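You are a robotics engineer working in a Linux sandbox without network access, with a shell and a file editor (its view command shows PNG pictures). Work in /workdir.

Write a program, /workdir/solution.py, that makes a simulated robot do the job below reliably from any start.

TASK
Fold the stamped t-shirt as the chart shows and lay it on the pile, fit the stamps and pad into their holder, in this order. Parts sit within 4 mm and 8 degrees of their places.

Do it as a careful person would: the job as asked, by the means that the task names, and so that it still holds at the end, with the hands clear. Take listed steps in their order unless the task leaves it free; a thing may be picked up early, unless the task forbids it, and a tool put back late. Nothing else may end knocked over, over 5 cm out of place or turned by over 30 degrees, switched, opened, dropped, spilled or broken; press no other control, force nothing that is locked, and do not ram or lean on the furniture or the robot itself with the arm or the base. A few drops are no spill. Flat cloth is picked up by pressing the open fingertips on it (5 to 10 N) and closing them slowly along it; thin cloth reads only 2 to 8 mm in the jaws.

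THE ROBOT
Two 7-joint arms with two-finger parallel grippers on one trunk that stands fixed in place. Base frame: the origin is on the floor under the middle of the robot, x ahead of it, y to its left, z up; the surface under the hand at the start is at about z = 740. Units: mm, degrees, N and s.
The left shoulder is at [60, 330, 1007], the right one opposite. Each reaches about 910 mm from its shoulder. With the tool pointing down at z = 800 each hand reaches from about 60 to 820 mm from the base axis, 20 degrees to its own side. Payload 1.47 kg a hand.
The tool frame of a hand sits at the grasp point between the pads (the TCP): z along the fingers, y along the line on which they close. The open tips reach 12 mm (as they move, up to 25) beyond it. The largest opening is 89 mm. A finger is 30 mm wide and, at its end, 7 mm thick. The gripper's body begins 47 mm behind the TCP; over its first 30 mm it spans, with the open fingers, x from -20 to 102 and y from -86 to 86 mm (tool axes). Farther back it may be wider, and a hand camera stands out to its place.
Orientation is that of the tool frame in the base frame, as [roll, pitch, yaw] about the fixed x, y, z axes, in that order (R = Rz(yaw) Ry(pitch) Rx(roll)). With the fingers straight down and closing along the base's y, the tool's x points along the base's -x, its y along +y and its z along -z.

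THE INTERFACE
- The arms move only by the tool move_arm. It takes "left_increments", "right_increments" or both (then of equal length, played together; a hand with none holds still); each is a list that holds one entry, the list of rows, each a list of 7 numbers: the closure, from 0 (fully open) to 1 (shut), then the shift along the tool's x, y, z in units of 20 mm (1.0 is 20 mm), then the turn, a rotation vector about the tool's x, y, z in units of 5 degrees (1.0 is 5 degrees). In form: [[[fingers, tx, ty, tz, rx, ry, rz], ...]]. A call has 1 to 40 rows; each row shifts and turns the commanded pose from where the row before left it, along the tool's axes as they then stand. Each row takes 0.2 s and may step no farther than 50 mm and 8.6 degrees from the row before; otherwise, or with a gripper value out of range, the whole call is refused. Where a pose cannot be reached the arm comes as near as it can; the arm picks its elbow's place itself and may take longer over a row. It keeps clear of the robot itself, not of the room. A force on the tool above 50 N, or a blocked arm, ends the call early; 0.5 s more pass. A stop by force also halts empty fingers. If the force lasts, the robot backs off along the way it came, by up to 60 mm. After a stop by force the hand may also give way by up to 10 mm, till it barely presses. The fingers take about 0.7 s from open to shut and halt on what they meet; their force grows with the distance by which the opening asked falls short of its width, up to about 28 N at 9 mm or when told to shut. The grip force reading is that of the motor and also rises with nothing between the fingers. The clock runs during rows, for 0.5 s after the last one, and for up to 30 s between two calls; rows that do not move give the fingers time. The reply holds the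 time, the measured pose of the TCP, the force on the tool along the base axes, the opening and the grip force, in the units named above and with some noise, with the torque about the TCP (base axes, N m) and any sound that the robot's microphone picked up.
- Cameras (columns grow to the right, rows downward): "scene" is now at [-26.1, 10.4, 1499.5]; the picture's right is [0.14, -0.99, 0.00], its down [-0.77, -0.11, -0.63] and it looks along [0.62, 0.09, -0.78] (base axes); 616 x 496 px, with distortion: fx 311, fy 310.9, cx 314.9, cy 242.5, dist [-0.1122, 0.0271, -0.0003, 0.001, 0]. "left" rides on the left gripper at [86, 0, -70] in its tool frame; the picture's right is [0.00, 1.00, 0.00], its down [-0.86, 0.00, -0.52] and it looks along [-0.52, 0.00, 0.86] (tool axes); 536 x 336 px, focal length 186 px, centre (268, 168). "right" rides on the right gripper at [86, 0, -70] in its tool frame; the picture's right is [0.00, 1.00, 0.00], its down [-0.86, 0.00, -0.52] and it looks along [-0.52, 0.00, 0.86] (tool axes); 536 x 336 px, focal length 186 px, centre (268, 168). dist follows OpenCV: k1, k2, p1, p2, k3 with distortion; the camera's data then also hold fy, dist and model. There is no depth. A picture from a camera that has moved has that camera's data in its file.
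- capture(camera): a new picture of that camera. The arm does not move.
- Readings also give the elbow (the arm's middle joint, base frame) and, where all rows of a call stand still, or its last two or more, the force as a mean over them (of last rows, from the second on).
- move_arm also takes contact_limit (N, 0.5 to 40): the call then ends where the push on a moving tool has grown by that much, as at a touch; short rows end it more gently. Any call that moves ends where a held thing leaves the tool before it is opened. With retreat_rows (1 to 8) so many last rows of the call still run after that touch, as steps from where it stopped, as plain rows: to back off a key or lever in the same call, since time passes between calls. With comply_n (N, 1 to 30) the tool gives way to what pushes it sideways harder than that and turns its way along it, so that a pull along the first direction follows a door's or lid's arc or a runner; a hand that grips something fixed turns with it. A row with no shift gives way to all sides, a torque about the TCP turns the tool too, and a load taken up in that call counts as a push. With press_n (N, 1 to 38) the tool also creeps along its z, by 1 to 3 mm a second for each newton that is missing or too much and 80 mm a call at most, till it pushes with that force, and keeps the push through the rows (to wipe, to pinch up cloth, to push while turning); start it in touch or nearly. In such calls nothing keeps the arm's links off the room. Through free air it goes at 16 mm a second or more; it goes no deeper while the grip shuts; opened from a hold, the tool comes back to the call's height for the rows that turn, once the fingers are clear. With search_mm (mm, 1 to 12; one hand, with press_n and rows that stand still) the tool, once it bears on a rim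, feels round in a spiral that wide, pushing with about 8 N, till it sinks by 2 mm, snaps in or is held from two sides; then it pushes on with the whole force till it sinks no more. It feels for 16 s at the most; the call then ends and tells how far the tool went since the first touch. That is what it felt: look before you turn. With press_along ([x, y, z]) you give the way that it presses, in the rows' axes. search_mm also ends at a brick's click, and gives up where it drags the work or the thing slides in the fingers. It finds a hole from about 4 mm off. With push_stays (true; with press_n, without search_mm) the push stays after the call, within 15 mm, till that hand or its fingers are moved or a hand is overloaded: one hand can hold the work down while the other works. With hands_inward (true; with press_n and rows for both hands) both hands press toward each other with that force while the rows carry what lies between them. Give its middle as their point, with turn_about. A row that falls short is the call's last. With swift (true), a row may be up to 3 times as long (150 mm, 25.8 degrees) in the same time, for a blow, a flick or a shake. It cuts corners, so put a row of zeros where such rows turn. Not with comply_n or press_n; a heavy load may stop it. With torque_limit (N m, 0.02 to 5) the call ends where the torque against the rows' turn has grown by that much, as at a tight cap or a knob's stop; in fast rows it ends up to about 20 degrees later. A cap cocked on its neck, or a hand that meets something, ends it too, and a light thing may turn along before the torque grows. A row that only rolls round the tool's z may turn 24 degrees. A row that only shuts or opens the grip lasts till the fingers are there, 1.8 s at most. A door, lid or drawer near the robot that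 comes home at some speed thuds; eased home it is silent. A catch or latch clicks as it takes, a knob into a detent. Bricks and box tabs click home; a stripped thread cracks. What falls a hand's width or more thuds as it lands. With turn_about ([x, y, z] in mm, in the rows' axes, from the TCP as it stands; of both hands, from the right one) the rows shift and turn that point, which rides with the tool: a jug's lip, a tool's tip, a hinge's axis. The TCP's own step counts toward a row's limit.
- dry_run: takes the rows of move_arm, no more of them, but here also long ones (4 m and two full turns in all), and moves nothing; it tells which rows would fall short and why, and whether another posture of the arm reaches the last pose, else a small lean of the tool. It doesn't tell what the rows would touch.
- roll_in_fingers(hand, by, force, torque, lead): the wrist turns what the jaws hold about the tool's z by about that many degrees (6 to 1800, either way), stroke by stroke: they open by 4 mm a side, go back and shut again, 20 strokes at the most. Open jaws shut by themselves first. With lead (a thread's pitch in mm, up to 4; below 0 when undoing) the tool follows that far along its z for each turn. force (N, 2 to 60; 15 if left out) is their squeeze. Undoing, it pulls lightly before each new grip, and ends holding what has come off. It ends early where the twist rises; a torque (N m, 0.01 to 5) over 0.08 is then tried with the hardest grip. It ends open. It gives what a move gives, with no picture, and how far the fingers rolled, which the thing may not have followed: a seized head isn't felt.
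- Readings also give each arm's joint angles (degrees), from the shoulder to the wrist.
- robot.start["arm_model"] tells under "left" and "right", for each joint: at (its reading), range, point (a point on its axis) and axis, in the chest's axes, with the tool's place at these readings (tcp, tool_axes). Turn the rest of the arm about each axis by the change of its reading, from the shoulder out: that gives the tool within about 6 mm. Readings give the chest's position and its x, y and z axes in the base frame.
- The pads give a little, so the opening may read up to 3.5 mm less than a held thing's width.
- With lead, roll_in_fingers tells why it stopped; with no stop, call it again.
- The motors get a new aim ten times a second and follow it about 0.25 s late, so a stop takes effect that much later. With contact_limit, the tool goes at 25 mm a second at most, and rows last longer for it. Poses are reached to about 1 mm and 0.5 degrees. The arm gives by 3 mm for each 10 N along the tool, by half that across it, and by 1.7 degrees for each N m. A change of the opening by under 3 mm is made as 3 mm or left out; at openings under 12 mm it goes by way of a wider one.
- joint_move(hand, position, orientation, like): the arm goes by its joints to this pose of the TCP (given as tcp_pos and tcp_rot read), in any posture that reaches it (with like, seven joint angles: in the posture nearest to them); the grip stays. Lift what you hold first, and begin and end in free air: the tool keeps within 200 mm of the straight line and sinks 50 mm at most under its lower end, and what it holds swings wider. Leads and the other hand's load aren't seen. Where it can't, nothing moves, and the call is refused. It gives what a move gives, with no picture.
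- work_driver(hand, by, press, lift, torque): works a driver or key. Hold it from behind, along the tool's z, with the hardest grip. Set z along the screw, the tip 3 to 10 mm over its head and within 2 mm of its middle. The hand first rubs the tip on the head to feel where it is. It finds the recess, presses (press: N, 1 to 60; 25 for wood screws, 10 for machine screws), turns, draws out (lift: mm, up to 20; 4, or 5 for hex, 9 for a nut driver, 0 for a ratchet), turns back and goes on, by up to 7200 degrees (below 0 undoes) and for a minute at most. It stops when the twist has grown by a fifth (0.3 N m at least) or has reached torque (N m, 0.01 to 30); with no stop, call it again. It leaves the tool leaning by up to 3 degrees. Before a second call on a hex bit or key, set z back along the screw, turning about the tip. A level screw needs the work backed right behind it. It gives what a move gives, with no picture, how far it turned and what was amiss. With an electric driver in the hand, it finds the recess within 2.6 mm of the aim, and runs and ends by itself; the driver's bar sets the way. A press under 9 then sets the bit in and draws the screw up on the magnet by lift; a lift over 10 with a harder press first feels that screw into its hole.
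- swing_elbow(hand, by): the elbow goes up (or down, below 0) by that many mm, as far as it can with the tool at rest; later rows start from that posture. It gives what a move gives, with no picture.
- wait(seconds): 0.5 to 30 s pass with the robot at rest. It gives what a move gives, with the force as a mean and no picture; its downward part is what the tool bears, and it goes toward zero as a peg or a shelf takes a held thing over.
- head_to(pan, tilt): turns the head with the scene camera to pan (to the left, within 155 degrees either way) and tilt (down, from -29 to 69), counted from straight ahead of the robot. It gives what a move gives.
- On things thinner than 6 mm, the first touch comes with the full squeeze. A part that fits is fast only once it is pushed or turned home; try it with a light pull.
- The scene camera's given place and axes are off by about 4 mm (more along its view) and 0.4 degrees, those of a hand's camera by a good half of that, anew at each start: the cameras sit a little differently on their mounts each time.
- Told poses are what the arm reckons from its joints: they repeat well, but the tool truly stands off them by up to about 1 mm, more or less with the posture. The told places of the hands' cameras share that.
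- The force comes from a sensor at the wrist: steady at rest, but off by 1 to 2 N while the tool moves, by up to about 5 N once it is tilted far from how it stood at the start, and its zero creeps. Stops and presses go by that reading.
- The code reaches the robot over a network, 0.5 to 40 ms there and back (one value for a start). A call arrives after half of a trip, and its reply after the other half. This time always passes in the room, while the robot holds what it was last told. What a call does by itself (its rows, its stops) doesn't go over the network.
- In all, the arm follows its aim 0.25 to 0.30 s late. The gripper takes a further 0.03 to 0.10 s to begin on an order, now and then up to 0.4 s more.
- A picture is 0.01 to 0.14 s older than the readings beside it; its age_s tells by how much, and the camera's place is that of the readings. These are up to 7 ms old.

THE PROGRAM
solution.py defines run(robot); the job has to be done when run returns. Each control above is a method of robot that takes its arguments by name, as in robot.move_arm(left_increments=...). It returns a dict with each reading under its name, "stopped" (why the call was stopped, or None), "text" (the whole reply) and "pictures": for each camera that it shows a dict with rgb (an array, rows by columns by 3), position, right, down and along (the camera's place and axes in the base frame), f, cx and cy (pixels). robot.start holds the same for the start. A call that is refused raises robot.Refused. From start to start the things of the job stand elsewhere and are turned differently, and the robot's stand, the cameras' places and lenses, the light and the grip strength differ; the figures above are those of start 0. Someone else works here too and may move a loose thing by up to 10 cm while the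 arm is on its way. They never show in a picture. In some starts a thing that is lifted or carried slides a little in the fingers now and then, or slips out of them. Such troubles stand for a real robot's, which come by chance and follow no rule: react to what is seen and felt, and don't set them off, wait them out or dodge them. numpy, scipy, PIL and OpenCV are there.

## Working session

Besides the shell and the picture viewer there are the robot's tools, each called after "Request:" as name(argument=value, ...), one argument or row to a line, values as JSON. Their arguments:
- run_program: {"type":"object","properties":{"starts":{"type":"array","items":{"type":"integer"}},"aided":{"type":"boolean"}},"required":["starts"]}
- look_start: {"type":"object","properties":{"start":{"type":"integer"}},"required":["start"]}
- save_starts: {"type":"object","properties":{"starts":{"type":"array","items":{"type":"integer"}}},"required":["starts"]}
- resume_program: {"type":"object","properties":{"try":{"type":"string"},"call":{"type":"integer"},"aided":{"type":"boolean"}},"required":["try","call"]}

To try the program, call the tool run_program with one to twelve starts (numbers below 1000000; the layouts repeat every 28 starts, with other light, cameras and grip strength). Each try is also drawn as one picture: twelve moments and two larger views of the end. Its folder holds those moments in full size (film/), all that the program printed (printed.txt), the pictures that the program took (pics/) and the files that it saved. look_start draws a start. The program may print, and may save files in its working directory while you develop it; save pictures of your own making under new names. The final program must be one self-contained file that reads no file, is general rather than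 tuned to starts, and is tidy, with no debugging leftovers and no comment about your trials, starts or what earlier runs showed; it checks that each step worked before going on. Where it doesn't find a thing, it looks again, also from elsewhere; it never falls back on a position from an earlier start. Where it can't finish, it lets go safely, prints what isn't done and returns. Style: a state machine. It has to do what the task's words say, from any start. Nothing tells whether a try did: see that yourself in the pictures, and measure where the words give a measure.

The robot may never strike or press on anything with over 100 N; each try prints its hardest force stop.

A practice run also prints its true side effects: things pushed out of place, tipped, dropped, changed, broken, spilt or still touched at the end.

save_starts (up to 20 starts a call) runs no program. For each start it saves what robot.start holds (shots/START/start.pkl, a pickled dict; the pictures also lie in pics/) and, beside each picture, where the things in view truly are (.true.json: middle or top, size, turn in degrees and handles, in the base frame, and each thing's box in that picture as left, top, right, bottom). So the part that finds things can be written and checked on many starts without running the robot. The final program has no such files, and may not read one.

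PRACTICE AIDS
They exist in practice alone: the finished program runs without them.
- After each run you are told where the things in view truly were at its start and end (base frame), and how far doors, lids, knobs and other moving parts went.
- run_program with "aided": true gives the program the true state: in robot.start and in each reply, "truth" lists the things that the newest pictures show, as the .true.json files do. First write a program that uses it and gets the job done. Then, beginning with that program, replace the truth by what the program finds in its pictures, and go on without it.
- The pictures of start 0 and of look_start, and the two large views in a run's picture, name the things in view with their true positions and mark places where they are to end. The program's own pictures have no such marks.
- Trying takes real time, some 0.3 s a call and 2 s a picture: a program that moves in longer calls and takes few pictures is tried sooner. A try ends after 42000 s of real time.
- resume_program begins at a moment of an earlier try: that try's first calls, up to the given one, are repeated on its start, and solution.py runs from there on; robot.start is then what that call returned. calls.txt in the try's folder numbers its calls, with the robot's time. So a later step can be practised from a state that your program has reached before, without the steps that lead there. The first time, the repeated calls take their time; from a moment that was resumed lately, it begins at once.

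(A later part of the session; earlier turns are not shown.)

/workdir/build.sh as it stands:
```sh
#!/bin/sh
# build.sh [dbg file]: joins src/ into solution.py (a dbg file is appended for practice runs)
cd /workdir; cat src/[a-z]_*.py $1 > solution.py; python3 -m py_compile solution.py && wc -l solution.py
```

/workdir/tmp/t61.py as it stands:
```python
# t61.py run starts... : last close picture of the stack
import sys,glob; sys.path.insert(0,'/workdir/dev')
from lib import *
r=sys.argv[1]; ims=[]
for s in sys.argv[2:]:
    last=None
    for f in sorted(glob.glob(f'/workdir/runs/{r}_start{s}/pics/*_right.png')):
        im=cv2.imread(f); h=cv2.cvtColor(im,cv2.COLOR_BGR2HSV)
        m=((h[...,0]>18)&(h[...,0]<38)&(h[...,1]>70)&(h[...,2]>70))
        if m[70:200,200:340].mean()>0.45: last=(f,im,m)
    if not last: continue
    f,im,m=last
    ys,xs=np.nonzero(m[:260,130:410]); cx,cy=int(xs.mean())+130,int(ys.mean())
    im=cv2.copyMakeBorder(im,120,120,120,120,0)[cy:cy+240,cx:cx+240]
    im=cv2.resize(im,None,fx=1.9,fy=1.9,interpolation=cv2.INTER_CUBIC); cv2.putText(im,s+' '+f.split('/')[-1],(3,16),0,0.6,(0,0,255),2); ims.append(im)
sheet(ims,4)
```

Request:
run_program(
  starts=[623,615,612,620,613,595],
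)

```text
start 623: the program ran to its end; ended at 50 s after 30 calls; force stops 0; side effects: none; picture: runs/048_start623/film.png
truly, at the start (base frame, mm): stamped t-shirt middle [653.0, -649.0, 766.0], its own corners (two of the hem, then the upper outer ends) [[672.0, -650.0, 741.0], [624.0, -604.0, 741.0], [593.0, -575.0, 745.0], [737.0, -701.0, 741.0]], the middle of its top edge [622.0, -538.0, 741.0], 24% lying open; stamp holder middle [720.0, -264.0, 748.0], turned -63.0 degrees; round fabric stamp middle [409.0, -103.0, 754.0], turned -83.0 degrees; square fabric stamp middle [636.0, -87.0, 754.0], turned 157.0 degrees; hexagon fabric stamp middle [442.0, -432.0, 754.0], turned 74.0 degrees; oblong fabric stamp middle [478.0, -217.0, 754.0], turned 99.0 degrees; fabric ink pad middle [597.0, -465.0, 751.0], turned 0.0 degrees
truly, at the end (base frame, mm): stamped t-shirt middle [653.0, -649.0, 766.0], its own corners (two of the hem, then the upper outer ends) [[672.0, -650.0, 741.0], [624.0, -604.0, 741.0], [593.0, -575.0, 745.0], [737.0, -701.0, 741.0]], the middle of its top edge [622.0, -538.0, 741.0], 24% lying open; stamp holder middle [720.0, -264.0, 748.0], turned -63.0 degrees; round fabric stamp middle [409.0, -103.0, 754.0], turned -83.0 degrees; square fabric stamp middle [636.0, -87.0, 754.0], turned 157.0 degrees; hexagon fabric stamp middle [442.0, -432.0, 754.0], turned 74.0 degrees; oblong fabric stamp middle [478.0, -217.0, 754.0], turned 99.0 degrees; fabric ink pad middle [597.0, -465.0, 751.0], turned 0.0 degrees

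start 615: the program ran to its end; ended at 59 s after 27 calls; force stops 0; side effects: none; picture: runs/048_start615/film.png
truly, at the start (base frame, mm): stamped t-shirt middle [648.0, -466.0, 766.0], its own corners (two of the hem, then the upper outer ends) [[664.0, -477.0, 741.0], [645.0, -413.0, 741.0], [632.0, -373.0, 745.0], [694.0, -554.0, 741.0]], the middle of its top edge [676.0, -355.0, 741.0], 24% lying open; stamp holder middle [705.0, -66.0, 748.0], turned 121.0 degrees; round fabric stamp middle [510.0, 152.0, 754.0], turned -81.0 degrees; square fabric stamp middle [509.0, -112.0, 754.0], turned 170.0 degrees; hexagon fabric stamp middle [444.0, -131.0, 754.0], turned -148.0 degrees; oblong fabric stamp middle [491.0, 31.0, 754.0], turned 65.0 degrees; fabric ink pad middle [507.0, -255.0, 751.0], turned 114.0 degrees
truly, at the end (base frame, mm): stamped t-shirt middle [648.0, -466.0, 766.0], its own corners (two of the hem, then the upper outer ends) [[664.0, -477.0, 741.0], [645.0, -413.0, 741.0], [632.0, -373.0, 745.0], [694.0, -554.0, 741.0]], the middle of its top edge [676.0, -355.0, 741.0], 24% lying open; stamp holder middle [705.0, -66.0, 748.0], turned 121.0 degrees; round fabric stamp middle [510.0, 152.0, 754.0], turned -81.0 degrees; square fabric stamp middle [509.0, -112.0, 754.0], turned 170.0 degrees; hexagon fabric stamp middle [444.0, -131.0, 754.0], turned -148.0 degrees; oblong fabric stamp middle [491.0, 31.0, 754.0], turned 65.0 degrees; fabric ink pad middle [507.0, -255.0, 751.0], turned 114.0 degrees; side bar middle [723.0, 525.0, 752.0], turned 0.0 degrees; bar tray middle [688.0, 600.0, 745.0], turned -90.0 degrees

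start 612: the program ran to its end; ended at 48 s after 25 calls; force stops 0; side effects: none; picture: runs/048_start612/film.png
truly, at the start (base frame, mm): stamped t-shirt middle [529.0, -539.0, 766.0], its own corners (two of the hem, then the upper outer ends) [[544.0, -550.0, 741.0], [526.0, -486.0, 741.0], [514.0, -446.0, 745.0], [574.0, -627.0, 741.0]], the middle of its top edge [558.0, -428.0, 741.0], 24% lying open; stamp holder middle [687.0, -180.0, 748.0], turned 31.0 degrees; round fabric stamp middle [423.0, -331.0, 754.0], turned 178.0 degrees; square fabric stamp middle [501.0, -177.0, 754.0], turned -6.0 degrees; hexagon fabric stamp middle [329.0, -207.0, 754.0], turned 92.0 degrees; oblong fabric stamp middle [372.0, -85.0, 754.0], turned -104.0 degrees; fabric ink pad middle [383.0, 30.0, 751.0], turned -98.0 degrees
truly, at the end (base frame, mm): stamped t-shirt middle [529.0, -539.0, 766.0], its own corners (two of the hem, then the upper outer ends) [[544.0, -550.0, 741.0], [526.0, -486.0, 741.0], [514.0, -446.0, 745.0], [574.0, -627.0, 741.0]], the middle of its top edge [558.0, -428.0, 741.0], 24% lying open; stamp holder middle [687.0, -180.0, 748.0], turned 31.0 degrees; round fabric stamp middle [423.0, -331.0, 754.0], turned 178.0 degrees; square fabric stamp middle [501.0, -177.0, 754.0], turned -6.0 degrees; hexagon fabric stamp middle [329.0, -207.0, 754.0], turned 92.0 degrees; oblong fabric stamp middle [372.0, -85.0, 754.0], turned -104.0 degrees; fabric ink pad middle [383.0, 30.0, 751.0], turned -98.0 degrees; folded t-shirt middle [488.0, -845.0, 771.0], turned -60.0 degrees; folded t-shirt middle [494.0, -840.0, 750.0], turned -63.0 degrees

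start 620: the program ran to its end; ended at 49 s after 30 calls; force stops 0; side effects: none; picture: runs/048_start620/film.png
truly, at the start (base frame, mm): stamped t-shirt middle [604.0, -591.0, 766.0], its own corners (two of the hem, then the upper outer ends) [[622.0, -595.0, 741.0], [580.0, -543.0, 741.0], [554.0, -510.0, 745.0], [679.0, -654.0, 741.0]], the middle of its top edge [587.0, -477.0, 741.0], 24% lying open; stamp holder middle [679.0, -209.0, 748.0], turned 82.0 degrees; round fabric stamp middle [467.0, -332.0, 754.0], turned 141.0 degrees; square fabric stamp middle [404.0, -35.0, 754.0], turned -91.0 degrees; hexagon fabric stamp middle [348.0, -200.0, 754.0], turned 99.0 degrees; oblong fabric stamp middle [341.0, -316.0, 754.0], turned -172.0 degrees; fabric ink pad middle [486.0, -72.0, 751.0], turned 169.0 degrees
truly, at the end (base frame, mm): stamped t-shirt middle [604.0, -591.0, 766.0], its own corners (two of the hem, then the upper outer ends) [[622.0, -595.0, 741.0], [580.0, -543.0, 741.0], [554.0, -510.0, 745.0], [679.0, -654.0, 741.0]], the middle of its top edge [587.0, -477.0, 741.0], 24% lying open; stamp holder middle [679.0, -209.0, 748.0], turned 82.0 degrees; round fabric stamp middle [467.0, -332.0, 754.0], turned 141.0 degrees; square fabric stamp middle [404.0, -35.0, 754.0], turned -91.0 degrees; hexagon fabric stamp middle [348.0, -200.0, 754.0], turned 99.0 degrees; oblong fabric stamp middle [341.0, -316.0, 754.0], turned -172.0 degrees; fabric ink pad middle [486.0, -72.0, 751.0], turned 169.0 degrees

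start 613: the program ran to its end; ended at 65 s after 31 calls; force stops 0; side effects: none; picture: runs/048_start613/film.png
truly, at the start (base frame, mm): stamped t-shirt middle [615.0, -352.0, 766.0], its own corners (two of the hem, then the upper outer ends) [[630.0, -365.0, 741.0], [618.0, -299.0, 741.0], [609.0, -258.0, 745.0], [653.0, -444.0, 741.0]], the middle of its top edge [654.0, -244.0, 741.0], 24% lying open; stamp holder middle [672.0, -122.0, 748.0], turned 125.0 degrees; round fabric stamp middle [362.0, -66.0, 754.0], turned -161.0 degrees; square fabric stamp middle [407.0, 165.0, 754.0], turned 36.0 degrees; hexagon fabric stamp middle [390.0, -149.0, 754.0], turned -27.0 degrees; oblong fabric stamp middle [493.0, 124.0, 754.0], turned 136.0 degrees; fabric ink pad middle [484.0, -136.0, 751.0], turned 14.0 degrees
truly, at the end (base frame, mm): stamped t-shirt middle [615.0, -352.0, 766.0], its own corners (two of the hem, then the upper outer ends) [[630.0, -365.0, 741.0], [618.0, -299.0, 741.0], [609.0, -258.0, 745.0], [653.0, -444.0, 741.0]], the middle of its top edge [654.0, -244.0, 741.0], 24% lying open; stamp holder middle [672.0, -122.0, 748.0], turned 125.0 degrees; round fabric stamp middle [362.0, -66.0, 754.0], turned -161.0 degrees; square fabric stamp middle [407.0, 165.0, 754.0], turned 36.0 degrees; hexagon fabric stamp middle [390.0, -149.0, 754.0], turned -27.0 degrees; oblong fabric stamp middle [493.0, 124.0, 754.0], turned 136.0 degrees; fabric ink pad middle [484.0, -136.0, 751.0], turned 14.0 degrees; folded t-shirt middle [540.0, -644.0, 771.0], turned -89.0 degrees; folded t-shirt middle [550.0, -640.0, 750.0], turned -91.0 degrees

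start 595: the program ran to its end; ended at 46 s after 26 calls; force stops 0; side effects: none; picture: runs/048_start595/film.png
truly, at the start (base frame, mm): stamped t-shirt middle [653.0, -649.0, 766.0], its own corners (two of the hem, then the upper outer ends) [[672.0, -650.0, 741.0], [624.0, -604.0, 741.0], [593.0, -575.0, 745.0], [737.0, -701.0, 741.0]], the middle of its top edge [622.0, -538.0, 741.0], 24% lying open; stamp holder middle [720.0, -264.0, 748.0], turned -63.0 degrees; round fabric stamp middle [409.0, -103.0, 754.0], turned -83.0 degrees; square fabric stamp middle [636.0, -87.0, 754.0], turned 157.0 degrees; hexagon fabric stamp middle [442.0, -432.0, 754.0], turned 74.0 degrees; oblong fabric stamp middle [478.0, -217.0, 754.0], turned 99.0 degrees; fabric ink pad middle [597.0, -465.0, 751.0], turned 0.0 degrees
truly, at the end (base frame, mm): stamped t-shirt middle [653.0, -649.0, 766.0], its own corners (two of the hem, then the upper outer ends) [[672.0, -650.0, 741.0], [624.0, -604.0, 741.0], [593.0, -575.0, 745.0], [737.0, -701.0, 741.0]], the middle of its top edge [622.0, -538.0, 741.0], 24% lying open; stamp holder middle [720.0, -264.0, 748.0], turned -63.0 degrees; round fabric stamp middle [409.0, -103.0, 754.0], turned -83.0 degrees; square fabric stamp middle [636.0, -87.0, 754.0], turned 157.0 degrees; hexagon fabric stamp middle [442.0, -432.0, 754.0], turned 74.0 degrees; oblong fabric stamp middle [478.0, -217.0, 754.0], turned 99.0 degrees; fabric ink pad middle [597.0, -465.0, 751.0], turned 0.0 degrees
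```

```bash
cd /workdir; for s in 623 615 612 620 613 595; do echo "-- $s" $(ls runs/048_start$s/pics/*.png | xargs -n1 basename | sed -n '4,13p' | cut -c5 | tr -d '\n'); grep -E "\.\. survey|TROUBLE|Traceback|REFUSED" runs/048_start$s/log.txt | cut -c1-260; done; ls runs/048_start623/pics/*.png | xargs -n1 basename | tr '\n' ' '
```

```text
-- 623 sssrrrrrrr
  .. survey ([352, 48, 560, -187], 'holder(719.5,-264.4,-62.8)', 'pile(526.8,-938.2,-21.8)', ['square(636.3,-87.7,-22.9)', 'ink(596.9,-464.9,0.5)', 'oblong(477.9,-217.5,-80.8)', 'hexagon(441.6,-431.6,14.0)', 'round(409.2,-103.3,13.2)'])
-- 615 ssrrrrrlrr
  .. survey ([340, 252, 473, -60], 'holder(704.7,-64.7,121.6)', 'pile(698.5,-812.4,12.3)', ['square(509.1,-111.5,-9.8)', 'oblong(488.2,34.8,65.1)', 'ink(507.5,-255.3,-65.9)', 'hexagon(443.4,-130.3,-27.4)', 'round(506.6,153.1,-3.5)'])
-- 612 ssrrrrrrrr
  .. survey ([308, 152, 560, -83], 'holder(686.7,-180.2,30.5)', 'pile(488.1,-842.9,31.8)', ['square(501.2,-177.9,-5.8)', 'round(423.4,-331.9,-30.7)', 'oblong(372.6,-85.4,75.8)', 'hexagon(328.9,-207.8,-28.1)', 'ink(385.0,31.6,81.8)'])
-- 620 sssrrrrrrr
  .. survey ([296, 152, 560, -83], 'holder(677.8,-208.4,82.5)', 'pile(487.6,-961.9,-4.3)', ['ink(484.5,-71.9,-10.9)', 'round(465.3,-331.3,-1.8)', 'square(402.1,-35.4,-1.2)', 'hexagon(346.6,-200.2,-21.1)', 'oblong(340.1,-316.4,7.5)'])
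-- 613 ssrrrrrrrl
  .. survey ([300, 352, 546, -60], 'holder(672.0,-122.9,125.0)', 'pile(540.7,-642.4,1.8)', ['ink(483.5,-137.1,13.7)', 'hexagon(389.0,-149.6,-27.1)', 'oblong(490.3,123.7,-44.3)', 'round(362.0,-67.4,-11.7)', 'square(405.4,164.3,35.9)'])
-- 595 ssrrrrrrrr
  .. survey ([344, 52, 560, -183], 'holder(719.1,-265.2,-63.1)', 'pile(525.5,-938.7,-21.8)', ['square(635.8,-88.3,-22.9)', 'ink(595.8,-466.2,0.0)', 'oblong(477.4,-218.3,-80.6)', 'hexagon(441.3,-432.0,13.7)', 'round(408.8,-104.7,-30.2)'])
000_left.png 000_right.png 000_scene.png 005_scene.png 007_scene.png 009_scene.png 011_right.png 014_right.png 016_right.png 019_right.png 021_right.png 024_right.png 026_right.png 029_right.png 031_right.png 034_right.png 037_right.png 
```

```bash
cd /workdir; ./build.sh; diff tmp/solution_047.py solution.py; python -m pyflakes solution.py 2>&1 | head; awk 'length>128' solution.py | wc -l; grep -nE "open\(|truth|LOG|pickle|trial|start [0-9]|TODO" solution.py | head; md5sum solution.py; cp solution.py tmp/solution_049.py; rm -rf tmp/src_049; cp -r src tmp/src_049; ls runs | grep -E "start(62[4-9]|63[0-9]|651)$"
```

```text
2251 solution.py
1104a1105,1121
>     def pile_views(self, overview):
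>         """Pictures and grids to look for the pile in: from the head, then from a hand over the table's right part."""
>         front, left = self.table.front, self.table.left
>         yield overview, self.table_grid(4.0)
>         yield self.overview(left - 1100), self.table_grid(4.0)
>         for roll, y in itertools.product((90, 180, 270), (1080, 880, 1230)):
>             spot = np.array([front + 230, left - y])
>             with contextlib.suppress(Trouble):
>                 yield self.close_view(raised(spot, TABLE), 430, roll), Grid.around(spot, 330, 3.0)
> 
>     def seek_pile(self, overview, height=PILE.height):
>         """The first picture that shows the pile, and the pile as it is seen there."""
>         for view, grid in self.pile_views(overview):
>             if seen := find_pile(view, grid, height):
>                 return view, seen
>         raise Trouble('the pile was not found')
> 
1106,1112c1123,1124
<         from_head = rough = find_pile(overview, self.table_grid(4.0))
<         for y in (self.table.left - 1080, self.table.left - 880):
<             spot = np.array([self.table.front + 230, y])
<             rough = rough or find_pile(self.close_view(raised(spot, TABLE), 430, 180), Grid.around(spot, 330, 3.0))
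<         if not rough:
<             raise Trouble('the pile was not found')
<         sightings = [(overview, from_head)] if from_head else []
---
>         view, rough = self.seek_pile(overview)
>         sightings = [(view, rough)] if view.camera == 'scene' else []
1243a1256
>             _, self.pile = self.seek_pile(self.overview(self.pile.top[1]), STACK_HEIGHT)
python3.13: No module named pyflakes
0
2bbf0f461feb0a5ebf32938b272d30c7  solution.py
```

Request:
run_program(
  starts=[651,624,625,626,627,628,629,630,631,632,633,634],
)

```text
start 651: the program ran to its end; ended at 847 s after 376 calls; force stops 0; side effects: none; picture: runs/049_start651/film.png
truly, at the start (base frame, mm): stamped t-shirt middle [653.0, -649.0, 766.0], its own corners (two of the hem, then the upper outer ends) [[672.0, -650.0, 741.0], [624.0, -604.0, 741.0], [593.0, -575.0, 745.0], [737.0, -701.0, 741.0]], the middle of its top edge [622.0, -538.0, 741.0], 24% lying open; stamp holder middle [720.0, -264.0, 748.0], turned -63.0 degrees; round fabric stamp middle [409.0, -103.0, 754.0], turned -83.0 degrees; square fabric stamp middle [636.0, -87.0, 754.0], turned 157.0 degrees; hexagon fabric stamp middle [442.0, -432.0, 754.0], turned 74.0 degrees; oblong fabric stamp middle [478.0, -217.0, 754.0], turned 99.0 degrees; fabric ink pad middle [597.0, -465.0, 751.0], turned 0.0 degrees
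truly, at the end (base frame, mm): stamped t-shirt middle [516.0, -934.0, 796.0], its own corners (two of the hem, then the upper outer ends) [[604.0, -959.0, 790.0], [582.0, -1001.0, 790.0], [516.0, -941.0, 805.0], [551.0, -950.0, 796.0]], the middle of its top edge [612.0, -990.0, 783.0], 27% lying open; stamp holder middle [717.0, -269.0, 748.0], turned -62.0 degrees; round fabric stamp middle [718.0, -203.0, 762.0], turned -30.0 degrees; square fabric stamp middle [745.0, -255.0, 762.0], turned 117.0 degrees; hexagon fabric stamp middle [665.0, -231.0, 762.0], turned 118.0 degrees; oblong fabric stamp middle [692.0, -282.0, 762.0], turned 118.0 degrees; fabric ink pad middle [743.0, -317.0, 759.0], turned 118.0 degrees; folded t-shirt middle [530.0, -944.0, 771.0], turned -110.0 degrees; folded t-shirt middle [534.0, -943.0, 750.0], turned -115.0 degrees
Trying to clear the work zone: the square stamp is not squarely in the fingers
Done.

start 624: the program ran to its end; ended at 665 s after 303 calls; force stops 0; side effects: none; picture: runs/049_start624/film.png
truly, at the start (base frame, mm): stamped t-shirt middle [400.0, -166.0, 766.0], its own corners (two of the hem, then the upper outer ends) [[414.0, -179.0, 741.0], [405.0, -112.0, 741.0], [399.0, -71.0, 745.0], [433.0, -259.0, 741.0]], the middle of its top edge [445.0, -59.0, 741.0], 24% lying open; stamp holder middle [536.0, 186.0, 748.0], turned -7.0 degrees; round fabric stamp middle [249.0, 329.0, 754.0], turned 128.0 degrees; square fabric stamp middle [343.0, 180.0, 754.0], turned -28.0 degrees; hexagon fabric stamp middle [523.0, 335.0, 754.0], turned 158.0 degrees; oblong fabric stamp middle [351.0, 30.0, 754.0], turned -44.0 degrees; fabric ink pad middle [342.0, 323.0, 751.0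], turned 12.0 degrees; folding chart middle [743.0, -141.0, 873.0], turned -91.0 degrees
truly, at the end (base frame, mm): stamped t-shirt middle [525.0, -528.0, 795.0], its own corners (two of the hem, then the upper outer ends) [[625.0, -533.0, 796.0], [605.0, -591.0, 792.0], [534.0, -571.0, 793.0], [543.0, -488.0, 795.0]], the middle of its top edge [629.0, -572.0, 784.0], 28% lying open; stamp holder middle [537.0, 184.0, 748.0], turned -7.0 degrees; round fabric stamp middle [484.0, 222.0, 762.0], turned 65.0 degrees; square fabric stamp middle [542.0, 214.0, 762.0], turned -6.0 degrees; hexagon fabric stamp middle [476.0, 162.0, 762.0], turned 113.0 degrees; oblong fabric stamp middle [535.0, 158.0, 762.0], turned -7.0 degrees; fabric ink pad middle [594.0, 177.0, 759.0], turned -7.0 degrees; folded t-shirt middle [528.0, -534.0, 771.0], turned -111.0 degrees; folded t-shirt middle [533.0, -531.0, 750.0], turned -114.0 degrees; bar tray middle [538.0, 900.0, 745.0], turned -90.0 degrees; side bar middle [573.0, 825.0, 752.0], turned 0.0 degrees
Done.

start 625: the program ran to its end; ended at 644 s after 307 calls; force stops 0; side effects: none; picture: runs/049_start625/film.png
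truly, at the start (base frame, mm): stamped t-shirt middle [598.0, -203.0, 766.0], its own corners (two of the hem, then the upper outer ends) [[616.0, -208.0, 741.0], [576.0, -154.0, 741.0], [550.0, -121.0, 745.0], [672.0, -269.0, 741.0]], the middle of its top edge [584.0, -89.0, 741.0], 24% lying open; stamp holder middle [700.0, 128.0, 748.0], turned 4.0 degrees; round fabric stamp middle [527.0, 100.0, 754.0], turned 17.0 degrees; square fabric stamp middle [356.0, 184.0, 754.0], turned -136.0 degrees; hexagon fabric stamp middle [444.0, 101.0, 754.0], turned 38.0 degrees; oblong fabric stamp middle [466.0, 297.0, 754.0], turned 171.0 degrees; fabric ink pad middle [490.0, 431.0, 751.0], turned 17.0 degrees
truly, at the end (base frame, mm): stamped t-shirt middle [517.0, -556.0, 797.0], its own corners (two of the hem, then the upper outer ends) [[585.0, -469.0, 787.0], [595.0, -543.0, 791.0], [594.0, -587.0, 794.0], [557.0, -551.0, 800.0]], the middle of its top edge [616.0, -494.0, 783.0], 28% lying open; stamp holder middle [704.0, 126.0, 748.0], turned 4.0 degrees; round fabric stamp middle [644.0, 153.0, 762.0], turned 39.0 degrees; square fabric stamp middle [702.0, 158.0, 762.0], turned -176.0 degrees; hexagon fabric stamp middle [649.0, 94.0, 762.0], turned 3.0 degrees; oblong fabric stamp middle [706.0, 98.0, 762.0], turned -176.0 degrees; fabric ink pad middle [760.0, 130.0, 759.0], turned 4.0 degrees; folded t-shirt middle [523.0, -554.0, 771.0], turned -61.0 degrees; folded t-shirt middle [528.0, -556.0, 750.0], turned -63.0 degrees
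Done.

start 626: the program ran to its end; ended at 678 s after 318 calls; force stops 0; side effects: none; picture: runs/049_start626/film.png
truly, at the start (base frame, mm): stamped t-shirt middle [540.0, -232.0, 766.0], its own corners (two of the hem, then the upper outer ends) [[556.0, -242.0, 741.0], [534.0, -179.0, 741.0], [519.0, -140.0, 745.0], [591.0, -317.0, 741.0]], the middle of its top edge [561.0, -119.0, 741.0], 24% lying open; stamp holder middle [657.0, 70.0, 748.0], turned 13.0 degrees; round fabric stamp middle [517.0, 329.0, 754.0], turned 156.0 degrees; square fabric stamp middle [512.0, 197.0, 754.0], turned -41.0 degrees; hexagon fabric stamp middle [361.0, -44.0, 754.0], turned 144.0 degrees; oblong fabric stamp middle [509.0, 44.0, 754.0], turned 112.0 degrees; fabric ink pad middle [397.0, 216.0, 751.0], turned -108.0 degrees; folding chart middle [881.0, -202.0, 873.0], turned -90.0 degrees; folded t-shirt middle [534.0, -655.0, 771.0], turned -117.0 degrees; folded t-shirt middle [543.0, -651.0, 750.0], turned -120.0 degrees
truly, at the end (base frame, mm): stamped t-shirt middle [529.0, -644.0, 796.0], its own corners (two of the hem, then the upper outer ends) [[629.0, -649.0, 792.0], [606.0, -718.0, 788.0], [529.0, -704.0, 799.0], [525.0, -627.0, 796.0]], the middle of its top edge [631.0, -695.0, 783.0], 28% lying open; stamp holder middle [661.0, 69.0, 748.0], turned 13.0 degrees; round fabric stamp middle [598.0, 87.0, 762.0], turned 122.0 degrees; square fabric stamp middle [655.0, 100.0, 762.0], turned -77.0 degrees; hexagon fabric stamp middle [611.0, 27.0, 762.0], turned 133.0 degrees; oblong fabric stamp middle [668.0, 43.0, 762.0], turned 13.0 degrees; fabric ink pad middle [716.0, 82.0, 759.0], turned -167.0 degrees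; folded t-shirt middle [532.0, -652.0, 771.0], turned -115.0 degrees; folded t-shirt middle [537.0, -648.0, 750.0], turned -118.0 degrees
Trying to clear the work zone: the square stamp is not squarely in the fingers
Done.

start 627: the program ran to its end; ended at 653 s after 316 calls; force stops 0; side effects: none; picture: runs/049_start627/film.png
truly, at the start (base frame, mm): stamped t-shirt middle [631.0, -130.0, 766.0], its own corners (two of the hem, then the upper outer ends) [[646.0, -142.0, 741.0], [629.0, -77.0, 741.0], [617.0, -37.0, 745.0], [675.0, -219.0, 741.0]], the middle of its top edge [661.0, -19.0, 741.0], 23% lying open; stamp holder middle [733.0, 179.0, 748.0], turned 99.0 degrees; round fabric stamp middle [528.0, 72.0, 754.0], turned 18.0 degrees; square fabric stamp middle [511.0, 342.0, 754.0], turned -125.0 degrees; hexagon fabric stamp middle [396.0, 21.0, 754.0], turned 103.0 degrees; oblong fabric stamp middle [576.0, 156.0, 754.0], turned -51.0 degrees; fabric ink pad middle [595.0, 328.0, 751.0], turned 0.0 degrees
truly, at the end (base frame, mm): stamped t-shirt middle [607.0, -452.0, 797.0], its own corners (two of the hem, then the upper outer ends) [[683.0, -371.0, 789.0], [680.0, -499.0, 790.0], [657.0, -484.0, 796.0], [632.0, -398.0, 808.0]], the middle of its top edge [733.0, -452.0, 781.0], 30% lying open; stamp holder middle [731.0, 178.0, 748.0], turned 99.0 degrees; round fabric stamp middle [710.0, 117.0, 762.0], turned 16.0 degrees; square fabric stamp middle [701.0, 174.0, 762.0], turned -171.0 degrees; hexagon fabric stamp middle [769.0, 126.0, 762.0], turned 99.0 degrees; oblong fabric stamp middle [758.0, 183.0, 762.0], turned -81.0 degrees; fabric ink pad middle [724.0, 235.0, 759.0], turned -81.0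 degrees
Trying to fit the stamps and the pad: the round stamp is not where it was
Done.

start 628: the program ran to its end; ended at 660 s after 310 calls; force stops 0; side effects: none; picture: runs/049_start628/film.png
truly, at the start (base frame, mm): stamped t-shirt middle [551.0, -147.0, 766.0], its own corners (two of the hem, then the upper outer ends) [[570.0, -153.0, 741.0], [531.0, -98.0, 741.0], [507.0, -64.0, 745.0], [623.0, -215.0, 741.0]], the middle of its top edge [542.0, -33.0, 741.0], 24% lying open; stamp holder middle [623.0, 177.0, 748.0], turned -177.0 degrees; round fabric stamp middle [325.0, 65.0, 754.0], turned 159.0 degrees; square fabric stamp middle [528.0, 337.0, 754.0], turned -179.0 degrees; hexagon fabric stamp middle [442.0, 43.0, 754.0], turned -2.0 degrees; oblong fabric stamp middle [351.0, 296.0, 754.0], turned -89.0 degrees; fabric ink pad middle [415.0, 206.0, 751.0], turned 0.0 degrees; folding chart middle [760.0, -145.0, 873.0], turned -77.0 degrees
truly, at the end (base frame, mm): stamped t-shirt middle [438.0, -539.0, 796.0], its own corners (two of the hem, then the upper outer ends) [[499.0, -442.0, 792.0], [539.0, -593.0, 793.0], [449.0, -517.0, 809.0], [435.0, -463.0, 803.0]], the middle of its top edge [557.0, -506.0, 781.0], 29% lying open; stamp holder middle [625.0, 176.0, 748.0], turned -176.0 degrees; round fabric stamp middle [686.0, 149.0, 762.0], turned -156.0 degrees; square fabric stamp middle [628.0, 145.0, 762.0], turned -176.0 degrees; hexagon fabric stamp middle [682.0, 209.0, 762.0], turned 64.0 degrees; oblong fabric stamp middle [624.0, 203.0, 762.0], turned -177.0 degrees; fabric ink pad middle [570.0, 173.0, 759.0], turned 3.0 degrees; folded t-shirt middle [445.0, -541.0, 771.0], turned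 -74.0 degrees; folded t-shirt middle [452.0, -530.0, 750.0], turned -77.0 degrees
Done.

start 629: the program ran to its end; ended at 817 s after 343 calls; force stops 0; side effects: none; picture: runs/049_start629/film.png
truly, at the start (base frame, mm): stamped t-shirt middle [648.0, -322.0, 766.0], its own corners (two of the hem, then the upper outer ends) [[666.0, -325.0, 741.0], [621.0, -276.0, 741.0], [592.0, -245.0, 745.0], [728.0, -380.0, 741.0]], the middle of its top edge [623.0, -210.0, 741.0], 24% lying open; stamp holder middle [567.0, -50.0, 748.0], turned 100.0 degrees; round fabric stamp middle [542.0, 275.0, 754.0], turned -84.0 degrees; square fabric stamp middle [483.0, 154.0, 754.0], turned -39.0 degrees; hexagon fabric stamp middle [430.0, -55.0, 754.0], turned -57.0 degrees; oblong fabric stamp middle [412.0, 99.0, 754.0], turned -63.0 degrees; fabric ink pad middle [683.0, 267.0, 751.0], turned -51.0 degrees
truly, at the end (base frame, mm): stamped t-shirt middle [596.0, -656.0, 795.0], its own corners (two of the hem, then the upper outer ends) [[668.0, -581.0, 787.0], [695.0, -657.0, 788.0], [603.0, -641.0, 810.0], [608.0, -634.0, 787.0]], the middle of its top edge [713.0, -628.0, 783.0], 29% lying open; stamp holder middle [570.0, -53.0, 748.0], turned 100.0 degrees; round fabric stamp middle [549.0, -116.0, 762.0], turned -137.0 degrees; square fabric stamp middle [539.0, -59.0, 762.0], turned -81.0 degrees; hexagon fabric stamp middle [608.0, -106.0, 762.0], turned -80.0 degrees; oblong fabric stamp middle [598.0, -49.0, 762.0], turned -80.0 degrees; fabric ink pad middle [561.0, 2.0, 759.0], turned -80.0 degrees
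Trying to clear the work zone: the holder is not squarely in the fingers
Done.

start 630: the program ran to its end; ended at 829 s after 372 calls; force stops 0; side effects: none; picture: runs/049_start630/film.png
truly, at the start (base frame, mm): stamped t-shirt middle [572.0, -430.0, 766.0], its own corners (two of the hem, then the upper outer ends) [[591.0, -432.0, 741.0], [545.0, -384.0, 741.0], [515.0, -354.0, 745.0], [653.0, -486.0, 741.0]], the middle of its top edge [545.0, -318.0, 741.0], 24% lying open; stamp holder middle [695.0, 38.0, 748.0], turned 121.0 degrees; round fabric stamp middle [357.0, -45.0, 754.0], turned -166.0 degrees; square fabric stamp middle [508.0, 55.0, 754.0], turned 11.0 degrees; hexagon fabric stamp middle [408.0, -161.0, 754.0], turned 24.0 degrees; oblong fabric stamp middle [404.0, 149.0, 754.0], turned -119.0 degrees; fabric ink pad middle [492.0, 147.0, 751.0], turned -152.0 degrees
truly, at the end (base frame, mm): stamped t-shirt middle [472.0, -619.0, 795.0], its own corners (two of the hem, then the upper outer ends) [[578.0, -561.0, 787.0], [568.0, -629.0, 791.0], [534.0, -664.0, 798.0], [480.0, -633.0, 789.0]], the middle of its top edge [580.0, -594.0, 786.0], 27% lying open; stamp holder middle [696.0, 40.0, 748.0], turned 121.0 degrees; round fabric stamp middle [700.0, -25.0, 762.0], turned 136.0 degrees; square fabric stamp middle [671.0, 24.0, 762.0], turned 31.0 degrees; hexagon fabric stamp middle [752.0, 6.0, 762.0], turned 121.0 degrees; oblong fabric stamp middle [719.0, 53.0, 762.0], turned -59.0 degrees; fabric ink pad middle [667.0, 89.0, 759.0], turned 121.0 degrees; folded t-shirt middle [480.0, -621.0, 771.0], turned -83.0 degrees; folded t-shirt middle [488.0, -614.0, 750.0], turned -85.0 degrees
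Trying to fit the stamps and the pad: stopped in row 7 (left hand): the held thing left the tool; the commanded pose is now the measured one
Done.

start 631: the program ran to its end; ended at 693 s after 314 calls; force stops 0; side effects: none; picture: runs/049_start631/film.png
truly, at the start (base frame, mm): stamped t-shirt middle [455.0, -224.0, 766.0], its own corners (two of the hem, then the upper outer ends) [[473.0, -232.0, 741.0], [442.0, -173.0, 741.0], [422.0, -136.0, 745.0], [518.0, -301.0, 741.0]], the middle of its top edge [461.0, -109.0, 741.0], 24% lying open; stamp holder middle [508.0, 53.0, 748.0], turned -16.0 degrees; round fabric stamp middle [310.0, 80.0, 754.0], turned 119.0 degrees; square fabric stamp middle [345.0, 240.0, 754.0], turned -44.0 degrees; hexagon fabric stamp middle [278.0, 359.0, 754.0], turned -166.0 degrees; oblong fabric stamp middle [323.0, 169.0, 754.0], turned 54.0 degrees; fabric ink pad middle [413.0, 335.0, 751.0], turned 18.0 degrees; folding chart middle [753.0, -125.0, 873.0], turned -92.0 degrees; folded t-shirt middle [479.0, -539.0, 771.0], turned -58.0 degrees
truly, at the end (base frame, mm): stamped t-shirt middle [465.0, -551.0, 796.0], its own corners (two of the hem, then the upper outer ends) [[521.0, -454.0, 786.0], [554.0, -542.0, 788.0], [488.0, -584.0, 791.0], [480.0, -549.0, 806.0]], the middle of its top edge [565.0, -479.0, 783.0], 30% lying open; stamp holder middle [507.0, 44.0, 748.0], turned -17.0 degrees; round fabric stamp middle [461.0, 90.0, 762.0], turned -174.0 degrees; square fabric stamp middle [517.0, 73.0, 762.0], turned -107.0 degrees; hexagon fabric stamp middle [444.0, 33.0, 762.0], turned 163.0 degrees; oblong fabric stamp middle [499.0, 17.0, 762.0], turned 163.0 degrees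; fabric ink pad middle [561.0, 28.0, 759.0], turned -17.0 degrees; folded t-shirt middle [478.0, -548.0, 771.0], turned -56.0 degrees; folded t-shirt middle [482.0, -546.0, 750.0], turned -59.0 degrees
Done.

start 632: the program ran to its end; ended at 730 s after 329 calls; force stops 0; side effects: none; picture: runs/049_start632/film.png
truly, at the start (base frame, mm): stamped t-shirt middle [474.0, -188.0, 766.0], its own corners (two of the hem, then the upper outer ends) [[490.0, -197.0, 741.0], [466.0, -135.0, 741.0], [450.0, -96.0, 745.0], [527.0, -271.0, 741.0]], the middle of its top edge [492.0, -74.0, 741.0], 24% lying open; stamp holder middle [651.0, 227.0, 748.0], turned -176.0 degrees; round fabric stamp middle [513.0, 3.0, 754.0], turned -88.0 degrees; square fabric stamp middle [424.0, 168.0, 754.0], turned 17.0 degrees; hexagon fabric stamp middle [496.0, 155.0, 754.0], turned -151.0 degrees; oblong fabric stamp middle [333.0, 258.0, 754.0], turned -126.0 degrees; fabric ink pad middle [354.0, 346.0, 751.0], turned 23.0 degrees
truly, at the end (base frame, mm): stamped t-shirt middle [494.0, -572.0, 796.0], its own corners (two of the hem, then the upper outer ends) [[570.0, -519.0, 787.0], [588.0, -592.0, 792.0], [525.0, -598.0, 797.0], [495.0, -525.0, 798.0]], the middle of its top edge [612.0, -553.0, 782.0], 28% lying open; stamp holder middle [653.0, 230.0, 748.0], turned -177.0 degrees; round fabric stamp middle [713.0, 202.0, 762.0], turned -114.0 degrees; square fabric stamp middle [655.0, 198.0, 762.0], turned 3.0 degrees; hexagon fabric stamp middle [710.0, 262.0, 762.0], turned -177.0 degrees; oblong fabric stamp middle [652.0, 257.0, 762.0], turned -177.0 degrees; fabric ink pad middle [598.0, 227.0, 759.0], turned 4.0 degrees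; folded t-shirt middle [499.0, -572.0, 771.0], turned -80.0 degrees; folded t-shirt middle [507.0, -565.0, 750.0], turned -81.0 degrees
Trying to clear the work zone: the hexagon stamp is not where it was
Done.

start 633: the program ran to its end; ended at 693 s after 315 calls; force stops 0; side effects: none; picture: runs/049_start633/film.png
truly, at the start (base frame, mm): stamped t-shirt middle [549.0, -266.0, 766.0], its own corners (two of the hem, then the upper outer ends) [[567.0, -273.0, 741.0], [533.0, -215.0, 741.0], [512.0, -179.0, 745.0], [615.0, -340.0, 741.0]], the middle of its top edge [550.0, -151.0, 741.0], 24% lying open; stamp holder middle [714.0, 112.0, 748.0], turned 96.0 degrees; round fabric stamp middle [484.0, 47.0, 754.0], turned -83.0 degrees; square fabric stamp middle [557.0, 299.0, 754.0], turned -14.0 degrees; hexagon fabric stamp middle [397.0, 142.0, 754.0], turned 128.0 degrees; oblong fabric stamp middle [517.0, 173.0, 754.0], turned 151.0 degrees; fabric ink pad middle [554.0, -39.0, 751.0], turned -94.0 degrees
truly, at the end (base frame, mm): stamped t-shirt middle [689.0, -684.0, 795.0], its own corners (two of the hem, then the upper outer ends) [[782.0, -628.0, 789.0], [778.0, -705.0, 793.0], [698.0, -659.0, 806.0], [683.0, -670.0, 790.0]], the middle of its top edge [806.0, -668.0, 783.0], 28% lying open; stamp holder middle [715.0, 109.0, 748.0], turned 96.0 degrees; round fabric stamp middle [691.0, 47.0, 762.0], turned -93.0 degrees; square fabric stamp middle [684.0, 105.0, 762.0], turned 7.0 degrees; hexagon fabric stamp middle [751.0, 54.0, 762.0], turned 156.0 degrees; oblong fabric stamp middle [742.0, 111.0, 762.0], turned 96.0 degrees; fabric ink pad middle [709.0, 164.0, 759.0], turned -83.0 degrees
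Done.

start 634: the program ran to its end; ended at 632 s after 299 calls; force stops 0; side effects: none; picture: runs/049_start634/film.png
truly, at the start (base frame, mm): stamped t-shirt middle [615.0, -123.0, 766.0], its own corners (two of the hem, then the upper outer ends) [[629.0, -135.0, 741.0], [616.0, -70.0, 741.0], [607.0, -29.0, 745.0], [653.0, -214.0, 741.0]], the middle of its top edge [652.0, -14.0, 741.0], 24% lying open; stamp holder middle [682.0, 264.0, 748.0], turned -105.0 degrees; round fabric stamp middle [364.0, 393.0, 754.0], turned -43.0 degrees; square fabric stamp middle [495.0, 125.0, 754.0], turned 86.0 degrees; hexagon fabric stamp middle [408.0, 104.0, 754.0], turned -127.0 degrees; oblong fabric stamp middle [434.0, 208.0, 754.0], turned 48.0 degrees; fabric ink pad middle [411.0, 295.0, 751.0], turned 36.0 degrees
truly, at the end (base frame, mm): stamped t-shirt middle [517.0, -567.0, 795.0], its own corners (two of the hem, then the upper outer ends) [[589.0, -498.0, 791.0], [619.0, -556.0, 794.0], [589.0, -591.0, 793.0], [504.0, -568.0, 802.0]], the middle of its top edge [615.0, -511.0, 784.0], 29% lying open; stamp holder middle [679.0, 262.0, 748.0], turned -105.0 degrees; round fabric stamp middle [724.0, 310.0, 762.0], turned -86.0 degrees; square fabric stamp middle [708.0, 253.0, 762.0], turned 75.0 degrees; hexagon fabric stamp middle [667.0, 325.0, 762.0], turned -105.0 degrees; oblong fabric stamp middle [653.0, 268.0, 762.0], turned 76.0 degrees; fabric ink pad middle [665.0, 207.0, 759.0], turned 76.0 degrees; folded t-shirt middle [535.0, -560.0, 771.0], turned -60.0 degrees; folded t-shirt middle [540.0, -559.0, 750.0], turned -64.0 degrees
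Done.
```

```bash
cd /workdir; md5sum solution.py tmp/solution_049.py runs/049_start651/solution.py runs/049_start634/solution.py; for s in 651 624 625 626 627 628 629 630 631 632 633 634; do echo "$s: $(tr '\n' '|' < runs/049_start$s/printed.txt | cut -c1-170)"; done; grep -nE "^(PILE_LENGTH|STACK_HEIGHT|PRINT_MARKS|PILE |WELL_DEPTH)|PILE_WIDTH =|well=|Shape\(" solution.py | cut -c1-170; python tmp/t61.py 049 651 624 625 626 627 628 629 630 631 632 633 634
```

```text
2bbf0f461feb0a5ebf32938b272d30c7  solution.py
2bbf0f461feb0a5ebf32938b272d30c7  tmp/solution_049.py
2bbf0f461feb0a5ebf32938b272d30c7  runs/049_start651/solution.py
2bbf0f461feb0a5ebf32938b272d30c7  runs/049_start634/solution.py
651: Trying to clear the work zone: the square stamp is not squarely in the fingers|Done.|
624: Done.|
625: Done.|
626: Trying to clear the work zone: the square stamp is not squarely in the fingers|Done.|
627: Trying to fit the stamps and the pad: the round stamp is not where it was|Done.|
628: Done.|
629: Trying to clear the work zone: the holder is not squarely in the fingers|Done.|
630: Trying to fit the stamps and the pad: stopped in row 7 (left hand): the held thing left the tool; the commanded pose is now the measured one|Done.|
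631: Done.|
632: Trying to clear the work zone: the hexagon stamp is not where it was|Done.|
633: Done.|
634: Done.|
135:    return Shape('fallen ' + stamp.name, rectangle(stamp.height, width), height,
139:SQUARE = Shape('square stamp', rectangle(37, 37), 28, 90, grips_across(37, 37), (0.5, 31.0))
140:ROUND = Shape('round stamp', regular(36, 40), 28, 60, grips_across(40, 40, 40), (-58.0, 31.0))
141:HEXAGON = Shape('hexagon stamp', regular(6, 39), 28, 60, grips_across(39, 39, 39), (-58.0, -28.7))
142:OBLONG = Shape('oblong stamp', rectangle(28, 50), 28, 180, grips_across(28, 50), (0.3, -27.5))
143:PAD = Shape('ink pad', rectangle(48, 70), 22, 180, grips_across(48, 70), (56.5, -0.6))
150:HOLDER = Shape('holder', rectangle(180, 124), 17, 360, ((90, 73.5, (0.5, -25.2)),))
151:WELL_DEPTH = 9.0
153:PILE_LENGTH, PILE_WIDTH, STACK_HEIGHT = 224.0, 186.0, 62.0
154:PILE = Shape('pile', rectangle(PILE_LENGTH, PILE_WIDTH), 40, 360)
155:PRINT_MARKS = np.array([(u, v) for u in (0, -87) for v in (-66, -22, 22, 66)] + [(-45, v) for v in (-44, 0, 44)])
1322:TIPPING_ROOM = Shape('room for a leaning hand', regular(12, 170), 0, 360)
```

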